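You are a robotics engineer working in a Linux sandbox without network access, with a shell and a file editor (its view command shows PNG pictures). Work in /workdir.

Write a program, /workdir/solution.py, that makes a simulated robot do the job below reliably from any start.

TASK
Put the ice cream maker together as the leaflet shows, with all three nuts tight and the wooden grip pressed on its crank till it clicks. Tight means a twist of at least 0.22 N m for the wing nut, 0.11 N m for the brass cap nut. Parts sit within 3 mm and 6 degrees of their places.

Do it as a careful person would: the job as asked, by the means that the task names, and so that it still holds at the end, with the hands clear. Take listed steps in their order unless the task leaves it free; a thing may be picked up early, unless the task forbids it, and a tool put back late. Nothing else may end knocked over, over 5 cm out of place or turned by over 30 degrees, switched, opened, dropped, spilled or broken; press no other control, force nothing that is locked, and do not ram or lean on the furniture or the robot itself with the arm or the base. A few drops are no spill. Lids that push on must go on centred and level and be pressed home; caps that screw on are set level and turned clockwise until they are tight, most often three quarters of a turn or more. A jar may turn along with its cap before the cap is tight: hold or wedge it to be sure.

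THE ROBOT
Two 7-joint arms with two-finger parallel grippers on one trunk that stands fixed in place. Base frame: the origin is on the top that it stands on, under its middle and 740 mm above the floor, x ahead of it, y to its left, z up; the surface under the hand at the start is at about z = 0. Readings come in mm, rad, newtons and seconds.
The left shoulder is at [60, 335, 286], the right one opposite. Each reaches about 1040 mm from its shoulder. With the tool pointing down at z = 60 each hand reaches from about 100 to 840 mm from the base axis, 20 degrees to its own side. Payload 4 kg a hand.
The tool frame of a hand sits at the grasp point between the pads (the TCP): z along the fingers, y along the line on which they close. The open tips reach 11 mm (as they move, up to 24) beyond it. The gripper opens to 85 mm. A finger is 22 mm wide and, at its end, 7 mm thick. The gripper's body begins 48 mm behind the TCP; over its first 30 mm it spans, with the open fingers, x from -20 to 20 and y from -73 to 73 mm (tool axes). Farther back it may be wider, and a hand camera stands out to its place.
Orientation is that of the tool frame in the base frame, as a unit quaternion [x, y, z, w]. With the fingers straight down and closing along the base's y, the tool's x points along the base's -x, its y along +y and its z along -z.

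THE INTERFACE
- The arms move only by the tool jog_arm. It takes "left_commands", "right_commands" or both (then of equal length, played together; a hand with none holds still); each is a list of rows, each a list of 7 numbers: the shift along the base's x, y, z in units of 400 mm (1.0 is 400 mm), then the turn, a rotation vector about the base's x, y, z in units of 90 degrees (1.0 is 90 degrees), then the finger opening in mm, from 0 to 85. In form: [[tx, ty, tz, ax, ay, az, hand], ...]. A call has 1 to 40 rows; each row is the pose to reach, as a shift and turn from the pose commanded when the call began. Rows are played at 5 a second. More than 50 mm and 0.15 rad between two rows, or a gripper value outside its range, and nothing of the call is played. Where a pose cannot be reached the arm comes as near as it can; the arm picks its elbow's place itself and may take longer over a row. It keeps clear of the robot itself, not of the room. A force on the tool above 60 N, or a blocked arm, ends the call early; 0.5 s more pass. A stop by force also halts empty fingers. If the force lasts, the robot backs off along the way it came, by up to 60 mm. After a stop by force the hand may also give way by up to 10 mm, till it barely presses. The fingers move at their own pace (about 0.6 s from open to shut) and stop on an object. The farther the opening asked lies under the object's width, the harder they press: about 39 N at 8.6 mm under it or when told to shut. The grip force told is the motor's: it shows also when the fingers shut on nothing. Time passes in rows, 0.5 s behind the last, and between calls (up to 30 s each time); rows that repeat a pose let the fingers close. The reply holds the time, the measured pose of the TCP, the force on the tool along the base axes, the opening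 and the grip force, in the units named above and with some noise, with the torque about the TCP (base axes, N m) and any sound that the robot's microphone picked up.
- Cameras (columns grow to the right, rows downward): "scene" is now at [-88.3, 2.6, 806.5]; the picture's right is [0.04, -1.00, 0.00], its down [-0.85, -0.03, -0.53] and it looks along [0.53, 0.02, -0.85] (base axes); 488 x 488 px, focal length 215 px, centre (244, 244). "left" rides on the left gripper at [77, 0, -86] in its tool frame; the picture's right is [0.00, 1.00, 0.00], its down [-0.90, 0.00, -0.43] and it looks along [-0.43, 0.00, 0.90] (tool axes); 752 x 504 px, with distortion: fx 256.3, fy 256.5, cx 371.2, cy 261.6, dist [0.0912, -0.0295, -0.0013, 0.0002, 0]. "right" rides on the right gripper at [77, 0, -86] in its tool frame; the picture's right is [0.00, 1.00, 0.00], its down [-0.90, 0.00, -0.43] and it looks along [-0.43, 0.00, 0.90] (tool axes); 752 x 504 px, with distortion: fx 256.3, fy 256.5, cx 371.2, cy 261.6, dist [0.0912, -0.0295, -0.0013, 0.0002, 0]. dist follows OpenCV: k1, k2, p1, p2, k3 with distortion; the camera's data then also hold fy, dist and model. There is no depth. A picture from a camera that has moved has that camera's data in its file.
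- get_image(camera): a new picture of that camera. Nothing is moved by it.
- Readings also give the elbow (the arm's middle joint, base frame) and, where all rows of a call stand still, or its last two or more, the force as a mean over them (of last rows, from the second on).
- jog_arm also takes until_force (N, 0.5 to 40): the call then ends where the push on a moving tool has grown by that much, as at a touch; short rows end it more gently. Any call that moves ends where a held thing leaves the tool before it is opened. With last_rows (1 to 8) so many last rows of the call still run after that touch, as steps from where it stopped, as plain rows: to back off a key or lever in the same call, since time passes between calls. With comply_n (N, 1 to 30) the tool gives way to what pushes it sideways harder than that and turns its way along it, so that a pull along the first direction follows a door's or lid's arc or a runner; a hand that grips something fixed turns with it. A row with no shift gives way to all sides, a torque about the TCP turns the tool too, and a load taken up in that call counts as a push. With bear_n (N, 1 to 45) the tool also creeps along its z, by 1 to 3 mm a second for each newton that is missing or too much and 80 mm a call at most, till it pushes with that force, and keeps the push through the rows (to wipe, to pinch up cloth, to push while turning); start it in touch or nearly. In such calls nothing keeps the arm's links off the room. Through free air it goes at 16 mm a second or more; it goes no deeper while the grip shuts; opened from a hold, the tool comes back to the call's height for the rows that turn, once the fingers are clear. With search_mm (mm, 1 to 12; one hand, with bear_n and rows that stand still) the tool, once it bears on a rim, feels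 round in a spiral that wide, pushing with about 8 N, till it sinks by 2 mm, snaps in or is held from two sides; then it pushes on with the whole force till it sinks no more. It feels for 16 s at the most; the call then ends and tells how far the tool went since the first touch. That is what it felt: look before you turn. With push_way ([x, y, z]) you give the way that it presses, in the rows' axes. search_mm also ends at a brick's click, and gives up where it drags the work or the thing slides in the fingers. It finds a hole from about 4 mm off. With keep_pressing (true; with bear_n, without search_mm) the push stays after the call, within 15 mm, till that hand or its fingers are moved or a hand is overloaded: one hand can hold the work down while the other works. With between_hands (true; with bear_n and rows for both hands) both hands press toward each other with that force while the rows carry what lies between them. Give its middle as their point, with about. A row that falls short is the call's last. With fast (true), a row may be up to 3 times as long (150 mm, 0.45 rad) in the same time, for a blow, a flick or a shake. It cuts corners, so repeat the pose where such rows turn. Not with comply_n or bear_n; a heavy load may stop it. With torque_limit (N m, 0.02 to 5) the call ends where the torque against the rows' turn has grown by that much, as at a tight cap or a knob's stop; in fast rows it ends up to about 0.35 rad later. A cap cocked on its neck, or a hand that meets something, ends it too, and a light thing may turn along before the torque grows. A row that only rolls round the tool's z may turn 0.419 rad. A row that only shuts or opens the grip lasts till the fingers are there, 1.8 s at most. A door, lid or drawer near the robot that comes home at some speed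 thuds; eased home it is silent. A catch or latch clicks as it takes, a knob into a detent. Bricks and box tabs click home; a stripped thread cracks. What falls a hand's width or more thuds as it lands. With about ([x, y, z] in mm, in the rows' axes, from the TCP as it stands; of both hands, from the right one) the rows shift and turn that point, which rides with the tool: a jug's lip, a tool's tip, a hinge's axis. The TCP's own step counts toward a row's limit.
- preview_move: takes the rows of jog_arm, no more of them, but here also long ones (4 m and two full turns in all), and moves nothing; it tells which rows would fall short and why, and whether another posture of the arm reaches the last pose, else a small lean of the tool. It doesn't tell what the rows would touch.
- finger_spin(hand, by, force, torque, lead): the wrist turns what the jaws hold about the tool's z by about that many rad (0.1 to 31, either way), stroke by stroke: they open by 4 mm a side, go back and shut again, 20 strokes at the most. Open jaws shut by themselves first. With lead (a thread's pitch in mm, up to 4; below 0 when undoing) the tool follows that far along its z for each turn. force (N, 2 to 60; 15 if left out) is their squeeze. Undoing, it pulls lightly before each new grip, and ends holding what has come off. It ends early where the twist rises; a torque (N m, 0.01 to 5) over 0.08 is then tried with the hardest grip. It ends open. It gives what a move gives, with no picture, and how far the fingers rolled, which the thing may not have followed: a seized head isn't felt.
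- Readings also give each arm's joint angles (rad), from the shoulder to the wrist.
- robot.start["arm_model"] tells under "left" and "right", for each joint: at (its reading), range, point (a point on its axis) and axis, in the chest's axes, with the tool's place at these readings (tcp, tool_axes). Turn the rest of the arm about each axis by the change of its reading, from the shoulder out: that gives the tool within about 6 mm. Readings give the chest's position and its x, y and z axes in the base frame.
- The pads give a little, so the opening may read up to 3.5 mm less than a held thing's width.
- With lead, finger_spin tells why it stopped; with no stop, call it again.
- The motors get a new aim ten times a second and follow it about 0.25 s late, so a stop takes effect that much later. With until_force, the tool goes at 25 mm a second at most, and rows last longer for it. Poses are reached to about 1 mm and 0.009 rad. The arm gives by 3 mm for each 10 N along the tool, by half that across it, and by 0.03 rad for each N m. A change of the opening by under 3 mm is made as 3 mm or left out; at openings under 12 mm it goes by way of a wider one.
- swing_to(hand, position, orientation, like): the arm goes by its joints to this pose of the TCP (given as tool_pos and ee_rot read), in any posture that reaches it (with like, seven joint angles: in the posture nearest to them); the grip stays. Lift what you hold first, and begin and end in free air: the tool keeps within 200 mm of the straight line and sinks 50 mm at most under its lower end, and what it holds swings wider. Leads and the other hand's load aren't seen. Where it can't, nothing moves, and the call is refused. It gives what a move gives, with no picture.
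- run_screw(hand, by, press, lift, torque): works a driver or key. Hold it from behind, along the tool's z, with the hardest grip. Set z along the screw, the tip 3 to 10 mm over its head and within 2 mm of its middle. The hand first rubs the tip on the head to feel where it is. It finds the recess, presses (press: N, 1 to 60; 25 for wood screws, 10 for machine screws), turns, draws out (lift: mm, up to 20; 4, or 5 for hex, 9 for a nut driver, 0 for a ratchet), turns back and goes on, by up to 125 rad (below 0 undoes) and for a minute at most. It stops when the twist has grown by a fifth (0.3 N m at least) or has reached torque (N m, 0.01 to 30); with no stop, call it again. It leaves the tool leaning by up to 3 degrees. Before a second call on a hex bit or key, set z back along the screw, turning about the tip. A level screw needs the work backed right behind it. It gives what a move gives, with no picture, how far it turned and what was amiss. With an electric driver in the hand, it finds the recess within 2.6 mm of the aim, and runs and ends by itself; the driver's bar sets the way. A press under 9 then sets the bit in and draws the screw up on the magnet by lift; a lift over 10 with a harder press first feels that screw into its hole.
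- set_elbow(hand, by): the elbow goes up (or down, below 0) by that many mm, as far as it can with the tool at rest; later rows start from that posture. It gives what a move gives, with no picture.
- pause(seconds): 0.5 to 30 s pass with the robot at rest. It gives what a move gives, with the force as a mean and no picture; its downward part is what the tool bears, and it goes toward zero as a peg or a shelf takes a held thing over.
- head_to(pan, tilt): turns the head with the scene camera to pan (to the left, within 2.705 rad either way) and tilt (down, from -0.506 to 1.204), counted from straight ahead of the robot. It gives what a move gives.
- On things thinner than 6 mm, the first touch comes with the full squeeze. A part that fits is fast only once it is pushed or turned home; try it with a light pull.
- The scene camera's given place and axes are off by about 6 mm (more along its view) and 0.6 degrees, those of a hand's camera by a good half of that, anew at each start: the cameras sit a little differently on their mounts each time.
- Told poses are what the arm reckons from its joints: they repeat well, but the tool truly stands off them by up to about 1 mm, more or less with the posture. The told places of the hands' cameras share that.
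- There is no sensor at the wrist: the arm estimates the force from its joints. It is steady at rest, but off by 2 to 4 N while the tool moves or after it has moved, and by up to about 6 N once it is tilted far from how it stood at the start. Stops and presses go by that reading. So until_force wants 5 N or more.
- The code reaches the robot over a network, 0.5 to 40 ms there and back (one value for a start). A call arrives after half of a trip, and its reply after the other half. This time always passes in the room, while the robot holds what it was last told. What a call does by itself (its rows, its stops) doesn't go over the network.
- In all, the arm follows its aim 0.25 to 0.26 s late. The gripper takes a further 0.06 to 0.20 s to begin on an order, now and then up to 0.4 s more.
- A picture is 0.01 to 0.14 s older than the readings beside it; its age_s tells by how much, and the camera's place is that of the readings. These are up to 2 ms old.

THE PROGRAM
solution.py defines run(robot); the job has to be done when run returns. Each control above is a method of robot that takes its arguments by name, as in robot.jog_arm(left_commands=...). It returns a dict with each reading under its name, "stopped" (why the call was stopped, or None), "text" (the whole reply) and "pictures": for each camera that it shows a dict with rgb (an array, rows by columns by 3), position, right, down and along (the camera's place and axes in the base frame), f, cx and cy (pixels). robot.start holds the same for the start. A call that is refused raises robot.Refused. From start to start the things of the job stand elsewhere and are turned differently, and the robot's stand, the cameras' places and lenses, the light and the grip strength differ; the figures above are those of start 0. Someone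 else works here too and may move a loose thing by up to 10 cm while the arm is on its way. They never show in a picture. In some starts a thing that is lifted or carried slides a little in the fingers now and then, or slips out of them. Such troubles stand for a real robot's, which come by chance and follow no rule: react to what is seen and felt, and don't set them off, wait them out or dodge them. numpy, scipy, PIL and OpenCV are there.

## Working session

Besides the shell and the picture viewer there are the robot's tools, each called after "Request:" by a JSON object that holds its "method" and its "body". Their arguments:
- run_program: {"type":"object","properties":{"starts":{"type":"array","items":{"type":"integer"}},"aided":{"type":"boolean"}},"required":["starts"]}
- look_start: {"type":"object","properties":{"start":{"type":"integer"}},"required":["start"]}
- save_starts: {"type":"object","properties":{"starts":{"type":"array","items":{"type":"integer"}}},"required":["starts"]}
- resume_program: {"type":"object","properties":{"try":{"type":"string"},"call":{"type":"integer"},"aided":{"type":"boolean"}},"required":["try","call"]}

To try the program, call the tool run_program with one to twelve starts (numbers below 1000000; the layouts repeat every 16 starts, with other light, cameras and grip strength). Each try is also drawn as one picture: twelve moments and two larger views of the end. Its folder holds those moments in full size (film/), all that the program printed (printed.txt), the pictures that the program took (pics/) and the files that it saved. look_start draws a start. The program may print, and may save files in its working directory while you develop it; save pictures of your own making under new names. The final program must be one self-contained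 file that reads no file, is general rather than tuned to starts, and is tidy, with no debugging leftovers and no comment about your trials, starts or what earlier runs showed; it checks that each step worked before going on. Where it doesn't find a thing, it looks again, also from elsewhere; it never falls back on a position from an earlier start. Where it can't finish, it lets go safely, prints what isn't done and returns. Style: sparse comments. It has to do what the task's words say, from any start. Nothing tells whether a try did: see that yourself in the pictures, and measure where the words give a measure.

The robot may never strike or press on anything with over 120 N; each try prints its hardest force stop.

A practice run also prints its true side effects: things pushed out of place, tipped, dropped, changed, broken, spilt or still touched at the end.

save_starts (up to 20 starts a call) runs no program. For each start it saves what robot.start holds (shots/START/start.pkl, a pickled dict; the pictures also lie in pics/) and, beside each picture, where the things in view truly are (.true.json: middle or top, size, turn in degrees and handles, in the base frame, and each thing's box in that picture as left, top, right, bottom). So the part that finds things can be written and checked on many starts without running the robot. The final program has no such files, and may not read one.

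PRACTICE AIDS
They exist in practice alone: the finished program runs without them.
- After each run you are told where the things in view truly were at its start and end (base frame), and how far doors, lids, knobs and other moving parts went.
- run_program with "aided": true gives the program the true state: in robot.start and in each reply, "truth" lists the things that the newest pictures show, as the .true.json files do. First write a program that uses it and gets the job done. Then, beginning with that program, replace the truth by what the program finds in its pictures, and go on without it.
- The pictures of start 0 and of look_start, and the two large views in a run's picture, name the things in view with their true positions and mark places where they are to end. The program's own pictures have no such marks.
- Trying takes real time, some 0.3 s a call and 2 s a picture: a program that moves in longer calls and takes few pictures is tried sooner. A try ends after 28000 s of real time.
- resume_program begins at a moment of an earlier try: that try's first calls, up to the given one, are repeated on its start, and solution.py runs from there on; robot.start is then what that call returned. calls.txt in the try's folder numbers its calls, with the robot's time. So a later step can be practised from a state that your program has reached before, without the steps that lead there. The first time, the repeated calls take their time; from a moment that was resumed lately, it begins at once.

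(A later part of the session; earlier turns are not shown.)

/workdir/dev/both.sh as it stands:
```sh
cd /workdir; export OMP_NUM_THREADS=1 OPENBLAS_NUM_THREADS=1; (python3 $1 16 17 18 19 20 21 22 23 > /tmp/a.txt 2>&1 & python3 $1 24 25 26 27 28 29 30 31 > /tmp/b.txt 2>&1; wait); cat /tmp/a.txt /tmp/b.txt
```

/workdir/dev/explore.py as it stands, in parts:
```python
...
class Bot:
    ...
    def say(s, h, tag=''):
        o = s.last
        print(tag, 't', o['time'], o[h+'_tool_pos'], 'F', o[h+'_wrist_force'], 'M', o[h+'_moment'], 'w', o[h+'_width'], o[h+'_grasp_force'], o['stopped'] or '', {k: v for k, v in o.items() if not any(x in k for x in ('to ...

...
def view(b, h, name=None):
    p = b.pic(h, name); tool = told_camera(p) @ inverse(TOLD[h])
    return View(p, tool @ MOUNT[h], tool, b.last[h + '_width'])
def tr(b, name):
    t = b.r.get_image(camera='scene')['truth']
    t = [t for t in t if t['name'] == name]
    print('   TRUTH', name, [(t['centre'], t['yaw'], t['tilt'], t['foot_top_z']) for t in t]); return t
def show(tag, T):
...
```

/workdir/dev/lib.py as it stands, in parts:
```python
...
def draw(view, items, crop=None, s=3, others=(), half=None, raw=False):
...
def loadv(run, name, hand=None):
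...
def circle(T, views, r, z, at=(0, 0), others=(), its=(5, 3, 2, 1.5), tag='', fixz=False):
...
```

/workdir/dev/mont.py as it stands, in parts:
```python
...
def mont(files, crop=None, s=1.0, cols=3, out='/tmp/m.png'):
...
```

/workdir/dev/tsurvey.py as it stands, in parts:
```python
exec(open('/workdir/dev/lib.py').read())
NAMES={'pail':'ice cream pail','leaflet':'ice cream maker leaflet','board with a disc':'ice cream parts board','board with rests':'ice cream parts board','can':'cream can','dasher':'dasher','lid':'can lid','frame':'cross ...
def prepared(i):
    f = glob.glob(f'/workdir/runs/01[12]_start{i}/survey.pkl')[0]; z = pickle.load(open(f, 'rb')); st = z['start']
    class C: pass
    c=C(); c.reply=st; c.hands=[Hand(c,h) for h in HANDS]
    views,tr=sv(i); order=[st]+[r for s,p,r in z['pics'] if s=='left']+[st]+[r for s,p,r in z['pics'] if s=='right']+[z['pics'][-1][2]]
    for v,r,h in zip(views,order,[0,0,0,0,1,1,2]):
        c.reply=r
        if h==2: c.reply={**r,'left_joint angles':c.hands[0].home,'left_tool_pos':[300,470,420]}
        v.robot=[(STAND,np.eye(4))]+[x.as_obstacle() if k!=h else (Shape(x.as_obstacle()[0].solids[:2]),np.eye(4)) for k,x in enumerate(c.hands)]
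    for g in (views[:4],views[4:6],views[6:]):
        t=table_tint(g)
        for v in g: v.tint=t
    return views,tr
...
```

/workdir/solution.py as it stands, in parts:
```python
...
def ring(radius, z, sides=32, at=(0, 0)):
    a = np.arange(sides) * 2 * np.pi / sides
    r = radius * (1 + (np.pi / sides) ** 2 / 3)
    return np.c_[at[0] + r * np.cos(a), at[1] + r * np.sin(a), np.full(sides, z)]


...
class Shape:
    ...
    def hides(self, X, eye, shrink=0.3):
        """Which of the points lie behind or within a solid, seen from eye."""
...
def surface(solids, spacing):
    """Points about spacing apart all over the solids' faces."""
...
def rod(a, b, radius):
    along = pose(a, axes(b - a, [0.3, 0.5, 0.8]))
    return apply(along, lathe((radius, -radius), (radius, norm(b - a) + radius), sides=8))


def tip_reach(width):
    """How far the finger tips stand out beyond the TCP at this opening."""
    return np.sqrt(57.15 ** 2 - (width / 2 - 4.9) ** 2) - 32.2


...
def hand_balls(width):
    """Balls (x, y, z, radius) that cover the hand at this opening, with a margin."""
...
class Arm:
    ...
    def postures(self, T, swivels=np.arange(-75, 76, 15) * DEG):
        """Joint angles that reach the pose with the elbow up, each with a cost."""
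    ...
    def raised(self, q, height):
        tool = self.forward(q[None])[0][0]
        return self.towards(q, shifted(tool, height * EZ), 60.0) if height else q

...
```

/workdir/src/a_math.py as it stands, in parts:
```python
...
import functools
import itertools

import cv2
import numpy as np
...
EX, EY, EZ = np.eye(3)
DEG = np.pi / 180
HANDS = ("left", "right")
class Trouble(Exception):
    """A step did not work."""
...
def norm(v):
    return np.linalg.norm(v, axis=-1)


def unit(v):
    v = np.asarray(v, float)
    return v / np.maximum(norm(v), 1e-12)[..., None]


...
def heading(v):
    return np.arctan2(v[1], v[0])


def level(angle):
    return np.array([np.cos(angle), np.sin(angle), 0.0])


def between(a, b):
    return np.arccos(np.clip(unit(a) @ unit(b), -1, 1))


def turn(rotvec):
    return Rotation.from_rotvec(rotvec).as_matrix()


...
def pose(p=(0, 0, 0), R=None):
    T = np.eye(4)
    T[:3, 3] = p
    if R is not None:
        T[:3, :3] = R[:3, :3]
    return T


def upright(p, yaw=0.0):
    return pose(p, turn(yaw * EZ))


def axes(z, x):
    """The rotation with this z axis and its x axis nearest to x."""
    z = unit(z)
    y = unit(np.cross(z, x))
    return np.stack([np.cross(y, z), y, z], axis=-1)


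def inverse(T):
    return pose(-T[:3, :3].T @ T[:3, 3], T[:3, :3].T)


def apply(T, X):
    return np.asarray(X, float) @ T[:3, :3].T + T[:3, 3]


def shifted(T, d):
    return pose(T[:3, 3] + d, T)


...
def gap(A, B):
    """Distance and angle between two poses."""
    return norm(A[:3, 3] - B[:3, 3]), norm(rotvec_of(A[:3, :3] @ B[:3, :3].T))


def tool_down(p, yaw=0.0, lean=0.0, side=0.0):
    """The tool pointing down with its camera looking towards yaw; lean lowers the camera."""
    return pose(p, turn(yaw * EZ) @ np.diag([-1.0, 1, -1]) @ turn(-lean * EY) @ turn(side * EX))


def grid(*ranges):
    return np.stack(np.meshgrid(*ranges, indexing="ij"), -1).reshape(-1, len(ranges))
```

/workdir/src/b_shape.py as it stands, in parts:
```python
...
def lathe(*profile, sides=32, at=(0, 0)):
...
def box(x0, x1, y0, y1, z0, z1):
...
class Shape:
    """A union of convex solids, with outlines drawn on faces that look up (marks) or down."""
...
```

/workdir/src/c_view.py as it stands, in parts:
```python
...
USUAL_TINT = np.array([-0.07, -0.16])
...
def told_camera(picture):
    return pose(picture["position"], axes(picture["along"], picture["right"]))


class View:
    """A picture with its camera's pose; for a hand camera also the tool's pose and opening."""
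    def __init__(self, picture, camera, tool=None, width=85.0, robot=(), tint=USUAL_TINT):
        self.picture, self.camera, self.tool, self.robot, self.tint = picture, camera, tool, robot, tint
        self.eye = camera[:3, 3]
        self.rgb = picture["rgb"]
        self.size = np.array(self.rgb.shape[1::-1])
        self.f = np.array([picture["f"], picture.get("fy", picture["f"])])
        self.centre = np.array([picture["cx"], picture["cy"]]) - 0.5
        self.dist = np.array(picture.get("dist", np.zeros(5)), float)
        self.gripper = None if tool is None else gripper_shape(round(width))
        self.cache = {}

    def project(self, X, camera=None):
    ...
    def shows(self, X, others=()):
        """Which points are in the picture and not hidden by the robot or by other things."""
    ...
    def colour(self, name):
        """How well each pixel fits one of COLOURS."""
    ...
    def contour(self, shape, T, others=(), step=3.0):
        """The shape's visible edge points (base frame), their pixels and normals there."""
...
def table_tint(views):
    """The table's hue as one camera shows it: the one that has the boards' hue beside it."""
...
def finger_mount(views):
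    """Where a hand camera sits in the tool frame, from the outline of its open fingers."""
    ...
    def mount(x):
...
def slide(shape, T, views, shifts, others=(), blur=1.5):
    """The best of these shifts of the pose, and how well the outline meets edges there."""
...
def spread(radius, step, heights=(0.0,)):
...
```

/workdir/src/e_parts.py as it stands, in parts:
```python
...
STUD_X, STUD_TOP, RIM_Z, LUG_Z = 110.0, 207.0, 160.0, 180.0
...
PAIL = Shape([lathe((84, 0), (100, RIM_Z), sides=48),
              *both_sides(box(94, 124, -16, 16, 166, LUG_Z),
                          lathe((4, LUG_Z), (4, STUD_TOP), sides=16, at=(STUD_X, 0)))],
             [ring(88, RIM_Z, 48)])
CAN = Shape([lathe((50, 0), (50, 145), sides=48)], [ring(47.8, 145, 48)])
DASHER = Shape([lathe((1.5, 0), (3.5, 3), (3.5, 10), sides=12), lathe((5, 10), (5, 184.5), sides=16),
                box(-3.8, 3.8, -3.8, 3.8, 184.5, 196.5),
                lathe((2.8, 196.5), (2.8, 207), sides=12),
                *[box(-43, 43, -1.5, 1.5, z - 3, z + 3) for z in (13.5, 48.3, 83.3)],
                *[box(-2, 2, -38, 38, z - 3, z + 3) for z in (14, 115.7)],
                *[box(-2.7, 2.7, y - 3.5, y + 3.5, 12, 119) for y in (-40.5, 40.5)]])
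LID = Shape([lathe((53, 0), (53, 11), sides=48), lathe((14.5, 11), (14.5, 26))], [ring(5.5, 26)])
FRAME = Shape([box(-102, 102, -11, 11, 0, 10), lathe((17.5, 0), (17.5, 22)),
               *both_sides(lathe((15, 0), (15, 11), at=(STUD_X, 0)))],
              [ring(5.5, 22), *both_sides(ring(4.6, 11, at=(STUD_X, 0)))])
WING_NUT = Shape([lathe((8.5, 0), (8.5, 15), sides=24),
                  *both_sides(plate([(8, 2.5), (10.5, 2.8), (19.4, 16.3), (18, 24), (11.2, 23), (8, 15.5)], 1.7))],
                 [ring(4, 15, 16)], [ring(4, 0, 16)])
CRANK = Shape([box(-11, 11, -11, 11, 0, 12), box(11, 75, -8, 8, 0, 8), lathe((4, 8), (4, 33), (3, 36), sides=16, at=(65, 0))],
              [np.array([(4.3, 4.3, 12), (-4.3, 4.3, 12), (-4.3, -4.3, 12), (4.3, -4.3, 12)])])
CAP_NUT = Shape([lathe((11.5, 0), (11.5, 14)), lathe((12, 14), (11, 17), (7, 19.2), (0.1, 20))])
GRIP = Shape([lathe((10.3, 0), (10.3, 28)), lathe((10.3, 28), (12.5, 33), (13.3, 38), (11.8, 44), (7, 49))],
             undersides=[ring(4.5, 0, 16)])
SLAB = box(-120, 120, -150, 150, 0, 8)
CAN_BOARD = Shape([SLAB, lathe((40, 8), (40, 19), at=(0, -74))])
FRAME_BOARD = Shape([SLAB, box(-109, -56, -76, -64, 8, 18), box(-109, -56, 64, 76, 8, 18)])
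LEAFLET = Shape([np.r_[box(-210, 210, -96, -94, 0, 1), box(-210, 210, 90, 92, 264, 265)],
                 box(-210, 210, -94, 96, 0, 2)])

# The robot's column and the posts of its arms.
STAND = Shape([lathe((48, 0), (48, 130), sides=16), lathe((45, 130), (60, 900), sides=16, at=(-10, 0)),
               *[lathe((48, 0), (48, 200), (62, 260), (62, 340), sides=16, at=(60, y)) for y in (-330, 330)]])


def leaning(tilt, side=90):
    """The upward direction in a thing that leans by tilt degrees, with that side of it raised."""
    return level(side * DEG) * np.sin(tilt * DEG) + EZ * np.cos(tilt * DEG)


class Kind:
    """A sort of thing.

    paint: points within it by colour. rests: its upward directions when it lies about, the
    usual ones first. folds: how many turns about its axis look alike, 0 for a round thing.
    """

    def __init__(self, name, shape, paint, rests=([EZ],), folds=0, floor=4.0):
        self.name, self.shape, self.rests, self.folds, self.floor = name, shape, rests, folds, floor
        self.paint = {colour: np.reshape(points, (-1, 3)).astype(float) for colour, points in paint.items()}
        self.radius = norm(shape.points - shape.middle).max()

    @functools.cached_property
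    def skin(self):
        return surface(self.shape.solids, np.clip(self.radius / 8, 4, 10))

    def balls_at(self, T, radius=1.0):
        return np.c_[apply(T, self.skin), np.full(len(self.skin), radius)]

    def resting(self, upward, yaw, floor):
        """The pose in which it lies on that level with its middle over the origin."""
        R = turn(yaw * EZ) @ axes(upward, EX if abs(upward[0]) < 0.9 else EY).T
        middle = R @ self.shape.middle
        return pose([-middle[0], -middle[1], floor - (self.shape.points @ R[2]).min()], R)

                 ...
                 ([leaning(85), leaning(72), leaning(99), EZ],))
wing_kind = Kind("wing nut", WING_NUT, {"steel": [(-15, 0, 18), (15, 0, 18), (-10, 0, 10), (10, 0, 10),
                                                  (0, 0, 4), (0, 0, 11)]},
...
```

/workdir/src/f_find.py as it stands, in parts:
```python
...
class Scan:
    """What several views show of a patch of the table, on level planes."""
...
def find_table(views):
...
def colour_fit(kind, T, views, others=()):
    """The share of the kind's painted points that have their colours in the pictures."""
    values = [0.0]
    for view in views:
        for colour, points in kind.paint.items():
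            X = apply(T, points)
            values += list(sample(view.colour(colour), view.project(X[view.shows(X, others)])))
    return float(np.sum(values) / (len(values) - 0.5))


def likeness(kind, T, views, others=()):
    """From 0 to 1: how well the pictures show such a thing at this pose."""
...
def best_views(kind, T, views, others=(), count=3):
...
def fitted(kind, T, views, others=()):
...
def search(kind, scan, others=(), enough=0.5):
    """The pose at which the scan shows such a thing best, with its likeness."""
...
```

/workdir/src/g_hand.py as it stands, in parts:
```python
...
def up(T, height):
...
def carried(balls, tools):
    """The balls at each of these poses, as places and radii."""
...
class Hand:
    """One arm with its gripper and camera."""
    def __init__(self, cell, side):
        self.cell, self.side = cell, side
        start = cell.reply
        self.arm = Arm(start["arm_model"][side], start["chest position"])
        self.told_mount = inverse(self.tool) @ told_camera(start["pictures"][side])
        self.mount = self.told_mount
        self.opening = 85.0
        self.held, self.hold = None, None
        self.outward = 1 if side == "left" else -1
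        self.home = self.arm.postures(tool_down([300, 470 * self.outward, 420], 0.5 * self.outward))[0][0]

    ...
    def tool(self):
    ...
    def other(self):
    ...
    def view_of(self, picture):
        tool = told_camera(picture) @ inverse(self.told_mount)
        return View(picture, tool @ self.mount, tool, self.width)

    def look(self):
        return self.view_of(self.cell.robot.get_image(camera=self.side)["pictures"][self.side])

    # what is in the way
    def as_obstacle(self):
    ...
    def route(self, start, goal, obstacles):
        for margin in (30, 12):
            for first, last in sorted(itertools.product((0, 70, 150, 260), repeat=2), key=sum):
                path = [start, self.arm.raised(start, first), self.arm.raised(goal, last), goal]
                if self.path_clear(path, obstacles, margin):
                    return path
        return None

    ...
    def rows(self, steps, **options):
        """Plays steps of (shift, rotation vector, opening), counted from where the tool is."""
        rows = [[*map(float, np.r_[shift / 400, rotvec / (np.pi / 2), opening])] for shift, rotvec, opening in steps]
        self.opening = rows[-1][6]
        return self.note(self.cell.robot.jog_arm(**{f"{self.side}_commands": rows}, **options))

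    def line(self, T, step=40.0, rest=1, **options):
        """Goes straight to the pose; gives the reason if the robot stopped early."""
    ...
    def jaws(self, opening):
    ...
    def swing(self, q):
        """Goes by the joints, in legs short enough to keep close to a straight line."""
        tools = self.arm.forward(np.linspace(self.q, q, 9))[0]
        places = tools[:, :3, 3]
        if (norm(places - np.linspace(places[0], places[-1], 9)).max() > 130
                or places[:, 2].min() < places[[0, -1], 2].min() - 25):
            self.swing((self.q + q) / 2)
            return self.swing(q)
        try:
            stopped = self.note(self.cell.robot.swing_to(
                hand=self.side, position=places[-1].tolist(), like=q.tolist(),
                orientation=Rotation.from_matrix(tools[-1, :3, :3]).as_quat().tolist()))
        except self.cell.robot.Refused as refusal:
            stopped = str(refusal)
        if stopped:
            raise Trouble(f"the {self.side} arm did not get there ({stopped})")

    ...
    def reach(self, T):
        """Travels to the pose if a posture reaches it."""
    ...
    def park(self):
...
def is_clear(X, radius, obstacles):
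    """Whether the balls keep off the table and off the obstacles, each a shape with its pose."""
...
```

View /tmp/m.png

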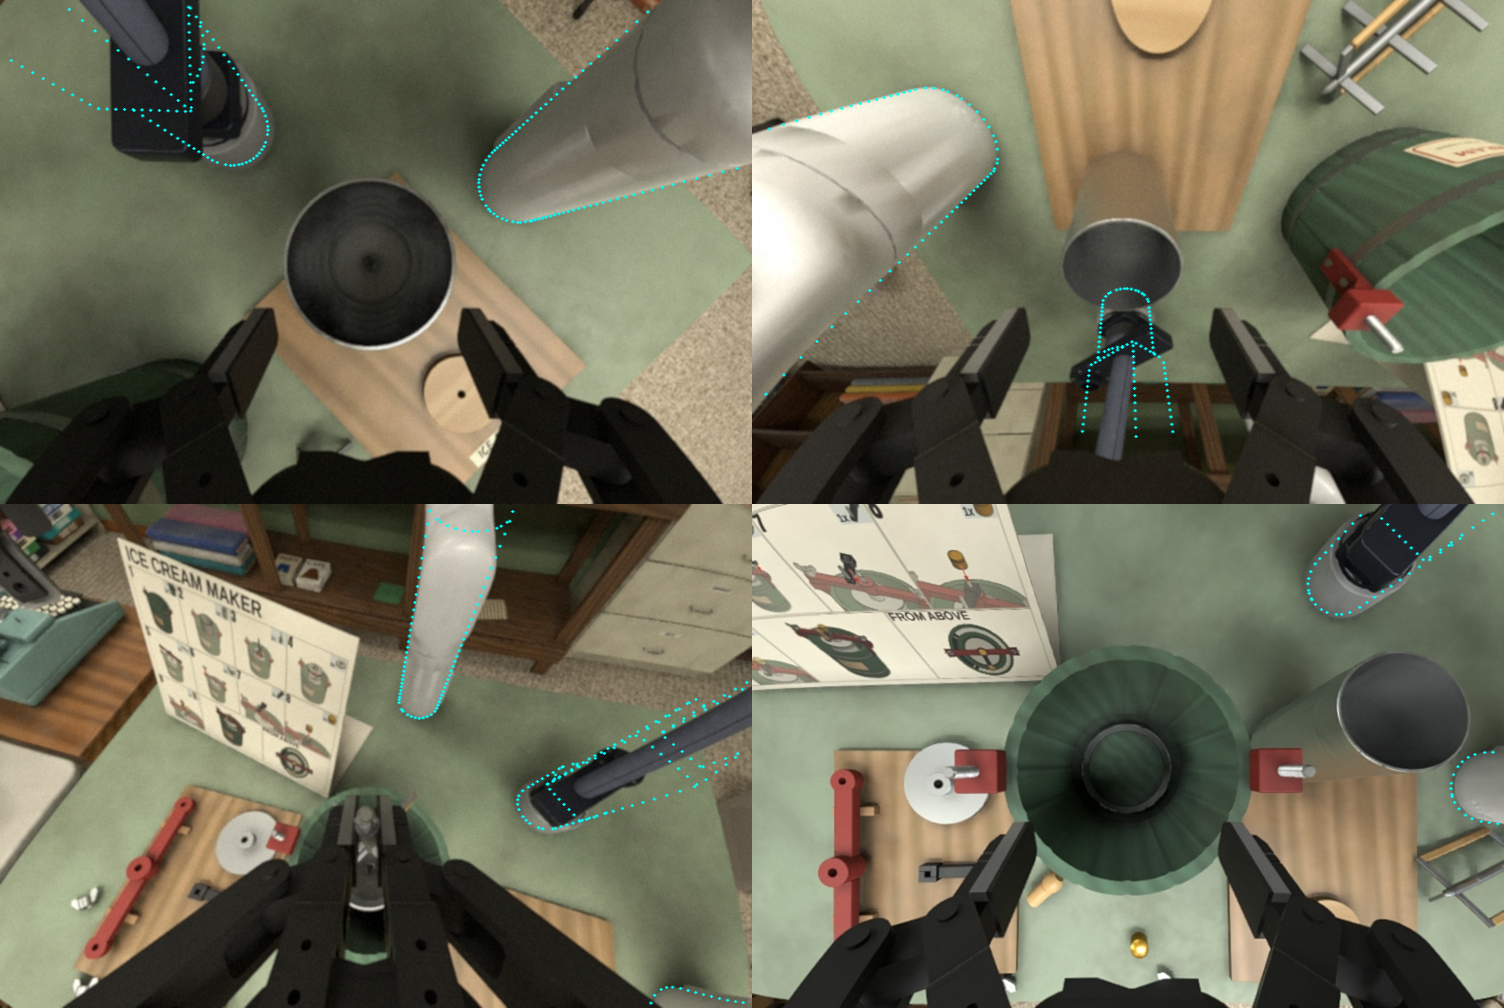

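```bash
cd /workdir && cat > /tmp/t2.py <<'EOF'
__name__='x'
exec(open('/workdir/dev/tsurvey.py').read())
V={n:loadv(r,n) if r[:3]!='007' else loadv(r,n,'left') for r,n in (('003_start0','can0'),('003_start0','can1'),('007_start0','dash_c'),('006_start2','pail0'))}
def tri(obs):
    return least_squares(lambda X: np.concatenate([V[n].project(X)-u for n,u in obs]),[0,0,100.]).x
print(tri([('can0',(112,148)),('dash_c',(537,291))]),tri([('can0',(190,150)),('dash_c',(560,314)),('can1',(415,338))]),tri([('can0',(145,50)),('dash_c',(588,279)),('can1',(372,347))]),tri([('can1',(322,372)),('dash_c',(625,255))]))
S=Shape([lathe((44,0),(44,110),sides=24),box(-95,68,-25,25,110,150),lathe((20,150),(20,700),sides=12)])
mont([draw(v,[(S,np.eye(4))],s=2,half=110) for v in V.values()],cols=4,s=.8)
EOF
python3 /tmp/t2.py
```

```text
[ 70.93 -24.15 108.11] [ 72.21  21.74 105.13] [ -4.23  -2.92 101.11] [-130.56   -0.66   77.79]
```

View /tmp/m.png

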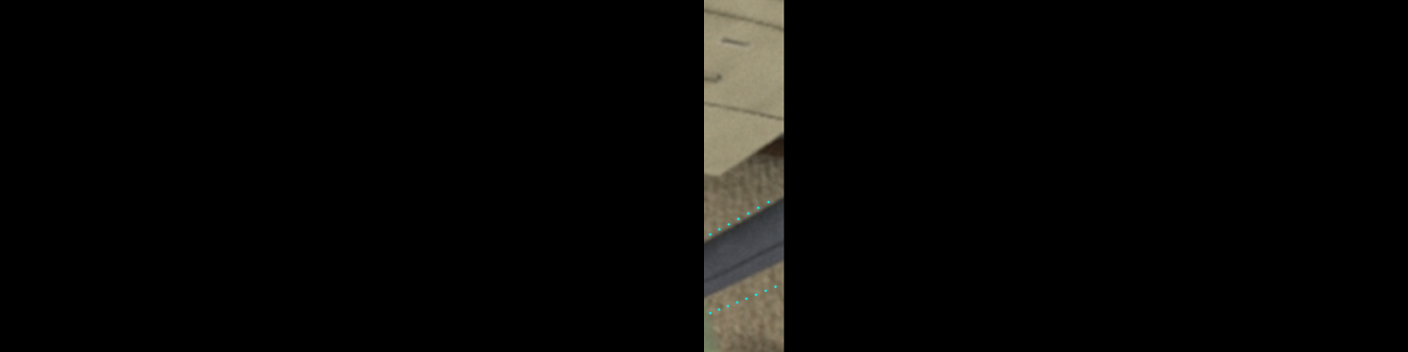

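```bash
cd /workdir
python3 - <<'EOF'
p='src/e_parts.py'; s=open(p).read()
i=s.index('SLAB =')
s=s[:i]+'''SLAB = box(-120, 120, -150, 150, 0, 8)
LABEL = np.array([(-42, -149, 8), (42, -149, 8), (42, -136, 8), (-42, -136, 8)], float)
CAN_BOARD = Shape([SLAB, lathe((40, 8), (40, 19), at=(0, -74))], [LABEL])
FRAME_BOARD = Shape([SLAB, box(-114, -61, -76, -64, 8, 18), box(-114, -61, 64, 76, 8, 18)], [LABEL])
LEAFLET = Shape([np.r_[box(-210, 210, -96, -94, 0, 1), box(-210, 210, 90, 92, 264, 265)],
                 box(-210, 210, -94, 96, 0, 2)])

# The robot's column and the posts of its arms.
STAND = Shape([lathe((44, 0), (44, 85), sides=16), box(-135, 74, -25, 25, 80, 110),
               rod(np.array([0, 0, 120]), np.array([-110, 0, 700]), 22),
               *[lathe((47, 0), (47, 160), (55, 260), (55, 335), sides=16, at=(60, y)) for y in (-330, 330)]])


def staves(profile, count):
    """A hollow wall as convex pieces."""
    rings = np.array([ring(r, z, count) for r, z in profile])
    return [np.r_[rings[:, k - 1], rings[:, k]] for k in range(count)]


def leaning(tilt, side=90):
    """The upward direction in a thing that leans by tilt degrees, with that side of it raised."""
    return level(side * DEG) * np.sin(tilt * DEG) + EZ * np.cos(tilt * DEG)


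class Pinch(NamedTuple):
    """A place for the fingers: they close along way on point, which lies depth behind their tips."""
    point: np.ndarray
    way: np.ndarray
    width: float
    depth: float
    cost: float = 0.0


def all_round(height, width, depth, cost=0.0, radius=0.0):
    return [Pinch(height * EZ + radius * way, way, width, depth, cost)
            for way in ring(1, 0, 24)[:24 if radius else 12]]


class Kind:
    """A sort of thing.

    paint: points within it, by colour. rests: its upward directions when it lies about, the
    usual ones first. folds: how many turns about its axis look alike, 0 for a round thing.
    floor: the usual height of what it lies on. bulk: its shape with its hollows.
    """

    def __init__(self, name, shape, paint, rests=([EZ],), folds=0, floor=4.0, bulk=None, pinches=()):
        self.name, self.shape, self.rests, self.folds, self.floor = name, shape, rests, folds, floor
        self.bulk, self.pinches = bulk or shape, pinches
        self.paint = {colour: np.reshape(points, (-1, 3)).astype(float) for colour, points in paint.items()}
        self.radius = norm(shape.points - shape.middle).max()

    @functools.cached_property
    def skin(self):
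        return surface(self.shape.solids, np.clip(self.radius / 8, 4, 10))

    def balls_at(self, T, radius=1.0):
        return np.c_[apply(T, self.skin), np.full(len(self.skin), radius)]

    def lowest(self, T):
        return apply(T, self.shape.points)[:, 2].min()

    def resting(self, upward, yaw, floor):
        """The pose in which it lies on that level with its middle over the origin."""
        T = pose(R=turn(yaw * EZ) @ axes(upward, EX if abs(upward[0]) < 0.9 else EY).T)
        return shifted(T, [*-apply(T, self.shape.middle)[:2], floor - self.lowest(T)])

    def yaws(self, upward, step):
        folds = self.folds if upward[2] ** 2 > 0.9999 else 1
        return np.linspace(0, 2 * np.pi / folds, round(2 * np.pi / folds / step), False) if folds else [0.0]

    @functools.cached_property
    def grasps(self):
        """Tool poses in the thing's frame, each with its pinch."""
        poses, pinches = [], []
        for pinch, flip, angle in itertools.product(self.pinches, (1, -1), np.arange(-150, 151, 15) * DEG):
            y = unit(pinch.way) * flip
            z = turn(angle * y) @ -EZ
            R = axes(z, np.cross(y, z))
            for aside in (0, -5, 5) if self.radius < 45 and angle else (0,):
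                poses.append(pose(pinch.point + R @ [aside, 0, pinch.depth - tip_reach(pinch.width)], R))
                pinches.append(pinch._replace(cost=pinch.cost + 0.03 * abs(aside)))
        return np.array(poses), pinches


def on_axis(*heights):
    return np.outer(heights, EZ)


pail_kind = Kind(
    "pail", PAIL,
    {"pail": np.r_[ring(94, RIM_Z, 12), ring(60, 130, 4)], "red": grid([-118, -104, 104, 118], [-9, 9], [176])},
    folds=2, floor=0, bulk=Shape(staves([(72, 0), (84, 0), (88, RIM_Z), (100, RIM_Z)], 16) + PAIL.solids[1:]))
leaflet_kind = Kind(
    "leaflet", LEAFLET,
    {"paper": [(x, -96 + 0.71 * z, z) for x, z in grid(np.arange(-200, 201, 80), [10, 90, 170, 255])],
     "table": np.r_[grid(np.arange(-200, 201, 100), [-110, 110], [0]), grid([-224, 224], [-90, 0, 90], [0])]},
    folds=1, floor=0)
board_paint = {"board": grid(np.arange(-112, 113, 56), np.arange(-130, 141, 54), [8]),
               "paper": grid([-36, 36], [-142], [8])}
board_kinds = [Kind("board", shape, board_paint, folds=1, floor=0) for shape in (CAN_BOARD, FRAME_BOARD)]
can_kind = Kind(
    "can", CAN, {"steel": np.r_[ring(43, 145, 12), ring(22, 145, 4)]}, ([EZ, leaning(8)], [leaning(90)]),
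    bulk=Shape(staves([(47.8, 0), (50, 0), (47.8, 145), (50, 145)], 16)), pinches=all_round(135, 2.5, 12, radius=49))
dasher_kind = Kind(
    "dasher", DASHER,
    {"steel": np.r_[on_axis(*range(10, 200, 20)), grid([-36, 36], [0], [13.5, 48.3, 83.3])],
     "beech": grid([0], [-41, 41], [25, 50, 75, 105])},
    ([leaning(90, 45), leaning(90, 135)], [leaning(tilt, side) for tilt in (80, 102) for side in (45, 135)],
     [leaning(tilt, side) for tilt in (15, 30, 45, 62) for side in (0, 45, 90, 135)]),
    folds=2, pinches=all_round(168, 10, 12, 0.3) + all_round(138, 10, 12))
lid_kind = Kind(
    "lid", LID, {"bright": np.r_[ring(46, 10, 12), ring(28, 10, 6)]}, ([EZ], [leaning(8), leaning(160), -EZ]),
    pinches=all_round(19, 29, 6.5) + all_round(21, 29, 4.5, 0.5))
frame_kind = Kind(
    "frame", FRAME, {"red": np.r_[grid([-119, -90, -60, -30, 30, 60, 90, 119], [-5, 5], [8]), ring(12, 20, 4)]},
    ([EZ, leaning(6, 0)], [leaning(90), leaning(174, 0)]), folds=2, floor=12,
    pinches=[Pinch(13 * EZ, EY, 35, 9), *all_round(17, 35, 5, 0.6)])
crank_kind = Kind(
    "crank", CRANK, {"dark": np.r_[grid([-8, 8], [-8, 8], [10]), grid([20, 35, 50, 71], [-4, 4], [6])]},
    ([EZ], [leaning(90, 90), leaning(90, -90), leaning(160, 0)]), folds=1, floor=8,
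    pinches=[Pinch(7 * EZ, EY, 22, 5), Pinch(np.array([30, 0, 5]), EY, 16, 3.5, 0.8)])
cap_kind = Kind(
    "cap nut", CAP_NUT, {"brass": np.r_[ring(7, 10, 6), on_axis(14)]}, ([EZ], [leaning(90), -EZ]),
    pinches=all_round(10, 23.5, 6.5))
grip_kind = Kind(
    "grip", GRIP, {"beech": np.r_[ring(6, 5, 3), ring(6, 20, 3), ring(8, 38, 4), on_axis(44)]},
    ([leaning(85), leaning(72), leaning(99), EZ],), pinches=all_round(38, 26.5, 7) + all_round(12, 20.6, 6))
wing_kind = Kind(
    "wing nut", WING_NUT, {"steel": [(-15, 0, 18), (15, 0, 18), (-10, 0, 10), (10, 0, 10), (0, 0, 4), (0, 0, 11)]},
    ([leaning(90), leaning(127), EZ], [leaning(90, 70), leaning(90, 110), -EZ]), folds=2,
    pinches=[Pinch(9 * EZ, EY, 17, 6.5),
             *[Pinch(17 * EZ, level(a * DEG), 38.5, 5.5, abs(a) / 20) for a in (0, -10, 10, -20, 20)]])
'''
open(p,'w').write(s)
p='src/a_math.py'; s=open(p).read()
s=s.replace("import itertools\n","import itertools\nfrom typing import NamedTuple\n")
open(p,'w').write(s)
p='src/g_hand.py'; s=open(p).read()
s=s.replace('''        self.mount = self.told_mount
''','''        self.mount, self.tint = self.told_mount, USUAL_TINT
''')
s=s.replace('''        return View(picture, tool @ self.mount, tool, self.width)
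''','''        robot = [(STAND, np.eye(4)), self.other.as_obstacle(), (Shape(self.as_obstacle()[0].solids[:2]), np.eye(4))]
        return View(picture, tool @ self.mount, tool, self.width, robot, self.tint)

    def calibrate(self, views):
        """Finds the camera's true place and hue from views with open fingers, and corrects these."""
        self.mount = finger_mount(views)
        self.tint = table_tint(views)
        return [View(v.picture, v.tool @ self.mount, v.tool, 85, v.robot, self.tint) for v in views]
''')
s=s.replace('''    def look(self):
''','''    def look(self):
        self.rows([(0 * EZ, 0 * EZ, self.opening)])
''')
s=s.replace("for margin in (30, 12):","for margin in (30, 12, 3):")
open(p,'w').write(s)
EOF
cat > src/h_cell.py <<'EOF'


# ---------------------------------------------------------------- keeping track of things

SURVEY = {"right": [(400, -200, 0.3, -10), (610, -220, 0.6, -3)],
          "left": [(560, 80, 0.7, -10), (330, 150, 0.7, -10), (220, 120, 3.0, -10)]}
UNSEEN = Shape([box(-200, 1100, -900, 900, 0, 270)])
SEEN = 0.5


class Thing:
    """T is its pose while it lies about or sits in the machine, and None while it is held or lost."""

    def __init__(self, kind):
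        self.kind, self.T, self.built_in = kind, None, False

    @property
    def middle(self):
        return apply(self.T, self.kind.shape.middle)


class Cell:
    """The robot and what it knows of the table."""

    def __init__(self, robot):
        self.robot, self.reply = robot, robot.start
        self.hands = [Hand(self, side) for side in HANDS]
        self.table, self.calibrated = None, False
        self.things = [Thing(kind) for kind in (
            pail_kind, leaflet_kind, can_kind, lid_kind, frame_kind, *board_kinds, crank_kind, dasher_kind,
            cap_kind, grip_kind, wing_kind, wing_kind)]
        (self.pail, self.leaflet, self.can, self.lid, self.frame, *self.boards, self.crank, self.dasher,
         self.cap, self.grip) = self.things[:-2]
        self.wing_nuts = self.things[-2:]

    def about(self, *without):
        return [t for t in self.things if t.T is not None and t not in without]

    def obstacles(self, hand, *without):
        found = [(t.kind.bulk, t.T) for t in self.about(*without)] + [(STAND, np.eye(4)), hand.other.as_obstacle()]
        return found + [(UNSEEN, np.eye(4))] * (self.pail.T is None or self.leaflet.T is None)

    def occluders(self, *without):
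        found = [(t.kind.bulk, t.T) for t in self.about(*without, *self.boards)]
        return found + [(h.held.kind.shape, h.tool @ h.hold) for h in self.hands if h.held not in (None, *without)]

    def shift(self, thing, T):
        """Notes a new pose; what is built in goes along with the pail."""
        if thing is self.pail and thing.T is not None:
            if T[:3, 0] @ thing.T[:3, 0] < 0:
                T = T @ upright(0, np.pi)
            for part in self.about():
                if part.built_in:
                    part.T = T @ inverse(thing.T) @ part.T
        thing.T = T

    def seek(self, thing, views, around=None):
        """Searches the views for the thing, all over the table or near a place."""
        kind = thing.kind
        step = 8 if kind.radius > 150 else 4 if around is None or kind.radius > 45 else 2.5
        low, high = (-60, -800), (980, 620)
        if around is not None:
            low, high = around[:2] - 130 - kind.radius, around[:2] + 130 + kind.radius
        inside = [t for t in self.things if t.built_in and thing is self.pail]
        known = [(Shape(t.kind.shape.solids[1:]) if t in self.boards else t.kind.shape, t.T)
                 for t in self.about(thing, *inside)]
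        score, T = search(kind, Scan(views, low, high, step, known, self.table), self.occluders(thing, *inside))
        if score > (0.3 if thing is self.leaflet else 0.45):
            self.shift(thing, T)
            return True
        return False

    def overview(self, turn_by):
        """Pictures of the whole table from both hands and from the head."""
        views = []
        for hand in self.hands[::-1]:
            hand.other.park()
            hand.jaws(85)
            own = []
            for x, y, yaw, lean in SURVEY[hand.side]:
                if any(hand.reach(tool_down([x, y, z], yaw + turn_by, lean * DEG)) for z in (335, 365)):
                    own.append(hand.look())
            hand.park()
            own.append(hand.look())
            views += own if self.calibrated else hand.calibrate(own)
        self.calibrated = True
        self.reply = self.robot.head_to(pan=0.0, tilt=1.05)
        picture = self.robot.get_image(camera="scene")["pictures"]["scene"]
        robot = [(STAND, np.eye(4))] + [hand.as_obstacle() for hand in self.hands]
        scene = View(picture, told_camera(picture), robot=robot)
        scene.tint = table_tint([scene])
        return views, scene

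    def survey(self, wanted):
        """Finds all that lies about, and looks again from elsewhere while a wanted thing is missing."""
        for turn_by in (0, 1.3, -1.3):
            views, scene = self.overview(turn_by)
            if self.table is None:
                self.table = find_table([*views, scene])
            for thing in self.things:
                if thing.T is not None and not thing.built_in and not self.follow(thing, views):
                    thing.T = None if thing is not self.pail else thing.T
                    self.seek(thing, views)
                elif thing.T is None:
                    self.seek(thing, [*views, scene] if thing.kind.radius > 150 else views)
            missing = [t.kind.name for t in wanted if t.T is None]
            if not missing:
                return
        raise Trouble(f"the {missing[0]} is not to be found")

    def follow(self, thing, views):
        """Corrects the thing's pose if the views show it about where it was."""
        kind = thing.kind
        others = self.occluders(thing)
        views = best_views(kind, thing.T, views, others)
        if not views:
            return False
        T = slide(kind.shape, thing.T, views, spread(8, 1.5), others)[1]
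        score, T = max((fitted(kind, start, views, others) for start in (thing.T, T)), key=lambda fit: fit[0])
        if score > (0.3 if thing is self.leaflet else SEEN):
            self.shift(thing, T)
            return True
        return False

    def notice(self, view, *without):
        """Catches up with loose things that are in plain view and no longer where they were."""
        for thing in self.about(*without, self.leaflet, *self.boards):
            if thing.built_in or norm(thing.middle - view.eye) > 400:
                continue
            others = self.occluders(thing)
            plain = view.shows(apply(thing.T, thing.kind.skin[::4]), others).mean() > 0.75
            if plain and likeness(thing.kind, thing.T, [view], others) < 0.2 and not self.follow(thing, [view]):
                self.seek(thing, [view], thing.middle)

    def viewpoints(self, thing, hands):
        """Poses from which a hand camera sees the thing, with their hands, the best first."""
        X = apply(thing.T, thing.kind.skin[::len(thing.kind.skin) // 30])
        distance = 140 + 1.3 * thing.kind.radius
        options = []
        for hand, yaw, lean, far in itertools.product(hands, np.arange(12) * 30 * DEG, (-10, 10, 30), (1, 1.5)):
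            T = tool_down(0, yaw, lean * DEG)
            camera = T @ hand.mount
            T = shifted(T, thing.middle - apply(camera, far * distance * unit([0, -0.18, 1])))
            cost = hand.arm.postures(T, np.array([-0.5, 0, 0.5]))[1]
            if len(cost):
                eye = apply(T, hand.mount[:3, 3])
                hidden = np.any([shape.hides(apply(inverse(U), X), apply(inverse(U), eye))
                                 for shape, U in [(STAND, np.eye(4)), *self.occluders(thing)]], 0).mean()
                options.append((cost[0] + 6 * hidden + 2 * far + gap(T, hand.tool)[0] / 600, hand, T))
        return [option[1:] for option in sorted(options, key=lambda option: option[0])]

    def look_at(self, thing, hands, views=()):
        """A close view of the thing from a direction that the given views do not have."""
        for hand, T in self.viewpoints(thing, hands):
            sight = thing.middle - apply(T, hand.mount[:3, 3])
            if all(between(sight, thing.middle - v.eye) > 25 * DEG for v in views):
                balls = hand_balls(84) + [0, 0, 0, 12]
                if is_clear(*carried(balls, T), self.obstacles(hand)[:-1]):
                    hand.other.park()
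                    if hand.reach(T):
                        if hand.opening < 85:
                            hand.jaws(85)
                        return hand.look()
        raise Trouble(f"no place from which to see the {thing.kind.name}")

    def study(self, thing, views):
        """Takes the thing's pose from the newest close views; gives those that still hold."""
        kind, newest = thing.kind, views[-1:]
        self.notice(newest[0], thing)
        for some in (views[-3:], newest):
            if (self.follow(thing, some) if kind.radius > 45 else self.seek(thing, some, thing.middle)):
                if likeness(kind, thing.T, newest, self.occluders(thing)) > SEEN - 0.1:
                    return some
        return newest if self.seek(thing, newest, thing.middle) else []

    def examine(self, thing, hands=None):
        """Looks closely from two sides; gives the views."""
        views = []
        for attempt in range(6):
            if thing.T is None:
                self.survey([thing])
            views = self.study(thing, [*views, self.look_at(thing, hands or self.hands, views)])
            if len(views) > 1:
                return views
            if not views and thing is not self.pail:
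                thing.T = None
            elif not views:
                self.survey([thing])
        raise Trouble(f"the {thing.kind.name} is not to be made out")
EOF
cat > dev/harness.py <<'EOF'


# ================= dev harness
import base64, pickle, time, traceback
np.set_printoptions(precision=1, suppress=True, linewidth=220)
LOG = open('log.txt', 'w')
class Proxy:
    def __init__(s, robot): s.r, s.start, s.Refused, s.n, s.t = robot, robot.start, robot.Refused, CALL0, 0
    def __getattr__(s, name):
        def call(**kw):
            try: o = getattr(s.r, name)(**kw)
            except s.Refused as e: log('REFUSED', name, e); raise
            s.n += 1; s.t = o.get('time', s.t)
            extra = {k: v for k, v in o.items() if not any(x in k for x in ('tool_pos', 'ee_rot', 'wrist_force', '_moment', '_width', 'grasp_force', 'joint', 'elbow', 'chest', 'head', 'truth', 'pictures', 'text', 'time', 'stopped', 'mean force', 'taken', 'stops so far'))}
            if name != 'get_image' and (extra or o['stopped'] or len(kw) > 1 and name == 'jog_arm'):
                h = kw.get('hand') or ('left' if 'left_commands' in kw else 'right')
                log('    ', name, h[0], {k: v for k, v in kw.items() if 'commands' not in k and k not in ('position', 'orientation', 'like', 'hand')}, o[h + '_tool_pos'], 'F', o[h + '_wrist_force'], 'Mz', o[h + '_moment'][2], 'w', o[h + '_width'], (o['stopped'] or '').replace('stopped in ', '').replace('the commanded pose now lies on the row', '')[:110], extra or '')
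            return o
        return call
def log(*a):
    print('%3d %4.0fs' % (PX.n, PX.t), *a, file=LOG, flush=True)
def fmt(x):
    if isinstance(x, Thing): return x.kind.name
    if isinstance(x, Kind): return x.name
    if isinstance(x, Hand): return x.side
    if isinstance(x, np.ndarray) and x.shape == (4, 4): return '%s z%s yaw %.1f' % (x[:3, 3], np.array2string(x[:3, 2], precision=3), heading(x[:3, 0]) / DEG)
    if isinstance(x, (float, np.floating)): return '%.2f' % x
    if isinstance(x, (list, tuple)): return '(' + ', '.join(fmt(y) for y in x) + ')' if len(x) < 3 and not any(isinstance(y, View) for y in x) else '[%d]' % len(x)
    if isinstance(x, (bool, np.bool_, int, str)) or x is None: return str(x)
    return '.'
def watch(owner, name, after=None):
    f = owner[name] if isinstance(owner, dict) else getattr(owner, name)
    def g(*a, **k):
        t = time.process_time()
        try: r = f(*a, **k)
        except Trouble as e: log(name, 'TROUBLE', e); raise
        t = time.process_time() - t
        log(name, *[fmt(x) for x in a if isinstance(x, (Thing, Kind))], '->', fmt(r), after(r, *a) or '' if after else '', '(%.1fs)' % t if t > 1.5 else '')
        return r
    if isinstance(owner, dict): owner[name] = g
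    else: setattr(owner, name, g)
def snap(view, items, name):
    c = view.project(apply(items[0][1], items[0][0].middle)); half = int(np.clip(view.f[0] * norm(items[0][0].points - items[0][0].middle).max() / norm(apply(items[0][1], items[0][0].middle) - view.eye) * 1.3 + 25, 60, 300)); s = 260 / half
    M = np.array([[s, 0, 260 - s * c[0]], [0, s, 260 - s * c[1]]]); im = cv2.warpAffine(view.rgb[..., ::-1], M, (520, 520), flags=cv2.INTER_CUBIC)
    for k, (shape, T) in enumerate(items):
        for u in view.contour(shape, T, step=max(1, 7 / s))[1] @ M[:, :2].T + M[:, 2]:
            cv2.circle(im, tuple((u * 16).astype(int).tolist()), 16, [(255, 255, 0), (255, 0, 255), (0, 255, 255)][k % 3], -1, cv2.LINE_AA, 4)
    cv2.imwrite('v%03d_%s.jpg' % (PX.n, name.replace(' ', '')), im)
    pickle.dump((view.picture, view.camera, view.tool, view.tint, [T for _, T in items], getattr(view, 'width', 85)), open('v%03d_%s.pkl' % (PX.n, name.replace(' ', '')), 'wb'))
TRUE = {'pail': 'ice cream pail', 'can': 'cream can', 'dasher': 'dasher', 'lid': 'can lid', 'frame': 'cross frame', 'crank': 'crank arm', 'cap nut': 'brass cap nut', 'grip': 'crank grip', 'wing nut': 'wing nut'}
def truth(name, cam='scene'):
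    if 'truth' in PX.start:
        log('   TRUTH', name, [(t['centre'], t['yaw'], t['tilt'], t['foot_top_z']) for t in PX.get_image(camera=cam)['truth'] if t['name'] == TRUE[name]])
def save_state(job, tag):
    state = dict(things=[(t.T, t.built_in) for t in job.things], table=job.table, hands=[(h.told_mount, h.mount, h.tint, h.opening, None if h.held is None else job.things.index(h.held), h.hold, getattr(h, 'pinch', None) and tuple(h.pinch)) for h in job.hands], start={k: START[k] for k in ('arm_model', 'chest position', 'pictures')}, call=PX.n)
    state['start']['pictures'] = {k: {a: b for a, b in v.items() if a != 'rgb'} for k, v in state['start']['pictures'].items()}
    pickle.dump(state, open('state_%s.pkl' % tag, 'wb')); log('STATE', tag, 'call', PX.n)
def make(cls, robot):
    global PX, START
    PX = Proxy(robot); START = PX.start
    if STATE is None: return cls(PX)
    state = pickle.loads(base64.b64decode(STATE)); START = PX.start = {**PX.start, **state['start']}
    job = cls(PX); job.table, job.calibrated = state['table'], True
    for t, x in zip(job.things, state['things']): t.T, t.built_in = x
    for h, x in zip(job.hands, state['hands']):
        h.told_mount, h.mount, h.tint, h.opening, k, h.hold, p = x; h.held = None if k is None else job.things[k]; h.pinch = p and Pinch(*p)
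    return job
watch(globals(), 'search', lambda r, *a: None)
def _studied(r, c, t, views):
    if t.T is not None: snap(views[-1], [(t.kind.shape, t.T)], t.kind.name); return fmt(t.T) + ' like ' + ' '.join('%.2f' % likeness(t.kind, t.T, [v], c.occluders(t)) for v in views[-3:])
watch(Cell, 'study', _studied)
watch(Cell, 'survey')
EOF
cat > dev/mk.py <<'EOF'
"""mk.py [-r run tag] files... : builds a dev solution.py (src + harness + files)"""
import sys, glob, base64, pickle, py_compile
a = sys.argv[1:]; head = 'STATE, CALL0 = None, 0\n'
if a and a[0] == '-r':
    b = open(f'/workdir/runs/{a[1]}/state_{a[2]}.pkl', 'rb').read(); n = pickle.loads(b)['call']
    head = f'STATE, CALL0 = {base64.b64encode(b)!r}, {n}\nTAG0 = {a[2]!r}\n'; print('resume', a[1], 'call', n); a = a[3:]
else: head += 'TAG0 = None\n'
s = ''.join(open(f).read() for f in sorted(glob.glob('/workdir/src/*.py'))) + '\n' + head + ''.join(open(f).read() for f in ['/workdir/dev/harness.py', *a])
open('/workdir/solution.py', 'w').write(s); py_compile.compile('/workdir/solution.py', doraise=True)
EOF
sed -i 's/self.picture, self.camera, self.tool, self.robot, self.tint = picture, camera, tool, robot, tint/self.picture, self.camera, self.tool, self.width = picture, camera, tool, width\n        self.robot, self.tint = robot, tint/' src/c_view.py
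cat > /tmp/x5.py <<'EOF'
def run(robot):
    c = make(Cell, robot)
    for h in c.hands: h.line(up(h.tool, max(0, 360 - h.tool[2, 3])))
    c.survey(c.things); save_state(c, 'survey')
    for t in (c.pail, c.can, c.dasher, c.lid, c.frame, *c.wing_nuts, c.crank, c.cap, c.grip):
        c.examine(t); log('   =', t.kind.name, t.middle)
EOF
python3 dev/mk.py /tmp/x5.py
```

```text
(no output)
```

Request:
{"method": "run_program", "body": {"starts": [0], "aided": true}}

```text
start 0: the program ran to its end; ended at 232 s after 95 calls; force stops 0; side effects: none; picture: runs/013_start0/film.png
truly, at the start (base frame, mm): ice cream pail middle [346.0, -64.0, 104.0], turned 135.0 degrees; cream can middle [153.0, 159.0, 81.0], turned 58.0 degrees; dasher middle [450.0, 117.0, 32.0], turned 95.0 degrees; can lid middle [511.0, -214.0, 21.0], turned 135.0 degrees; cross frame middle [664.0, -254.0, 29.0], turned -135.0 degrees; crank arm middle [582.0, -155.0, 26.0], turned 135.0 degrees; wing nut middle [779.0, -137.0, 9.0], turned -24.0 degrees; wing nut middle [764.0, -258.0, 8.0], turned 5.0 degrees; brass cap nut middle [533.0, 106.0, 10.0], turned -73.0 degrees; crank grip middle [621.0, 25.0, 12.0], turned 113.0 degrees; ice cream maker leaflet middle [384.0, -449.0, 133.0], turned 122.0 degrees; ice cream parts board middle [603.0, -193.0, 9.0], turned 135.0 degrees; ice cream parts board middle [241.0, 205.0, 9.0], turned 134.0 degrees
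truly, at the end (base frame, mm): ice cream pail middle [346.0, -64.0, 104.0], turned 135.0 degrees; cream can middle [153.0, 159.0, 81.0], turned 58.0 degrees; dasher middle [450.0, 117.0, 32.0], turned 95.0 degrees; can lid middle [511.0, -214.0, 21.0], turned 135.0 degrees; cross frame middle [664.0, -254.0, 29.0], turned -135.0 degrees; crank arm middle [582.0, -155.0, 26.0], turned 135.0 degrees; wing nut middle [779.0, -137.0, 9.0], turned -24.0 degrees; brass cap nut middle [533.0, 106.0, 10.0], turned -73.0 degrees; crank grip middle [621.0, 25.0, 12.0], turned 113.0 degrees; ice cream parts board middle [603.0, -193.0, 9.0], turned 135.0 degrees; ice cream parts board middle [241.0, 205.0, 9.0], turned 134.0 degrees
truly, parts that move: toaster browning dial turns from 0 (shut) to 250 (open) degrees: 100 at the start, 100 to 100 on the way, 100 at the end; toaster cancel button slides from 0 (shut) to 2 (open) mm: -0 at the start, -0 to -0 on the way, -0 at the end
```

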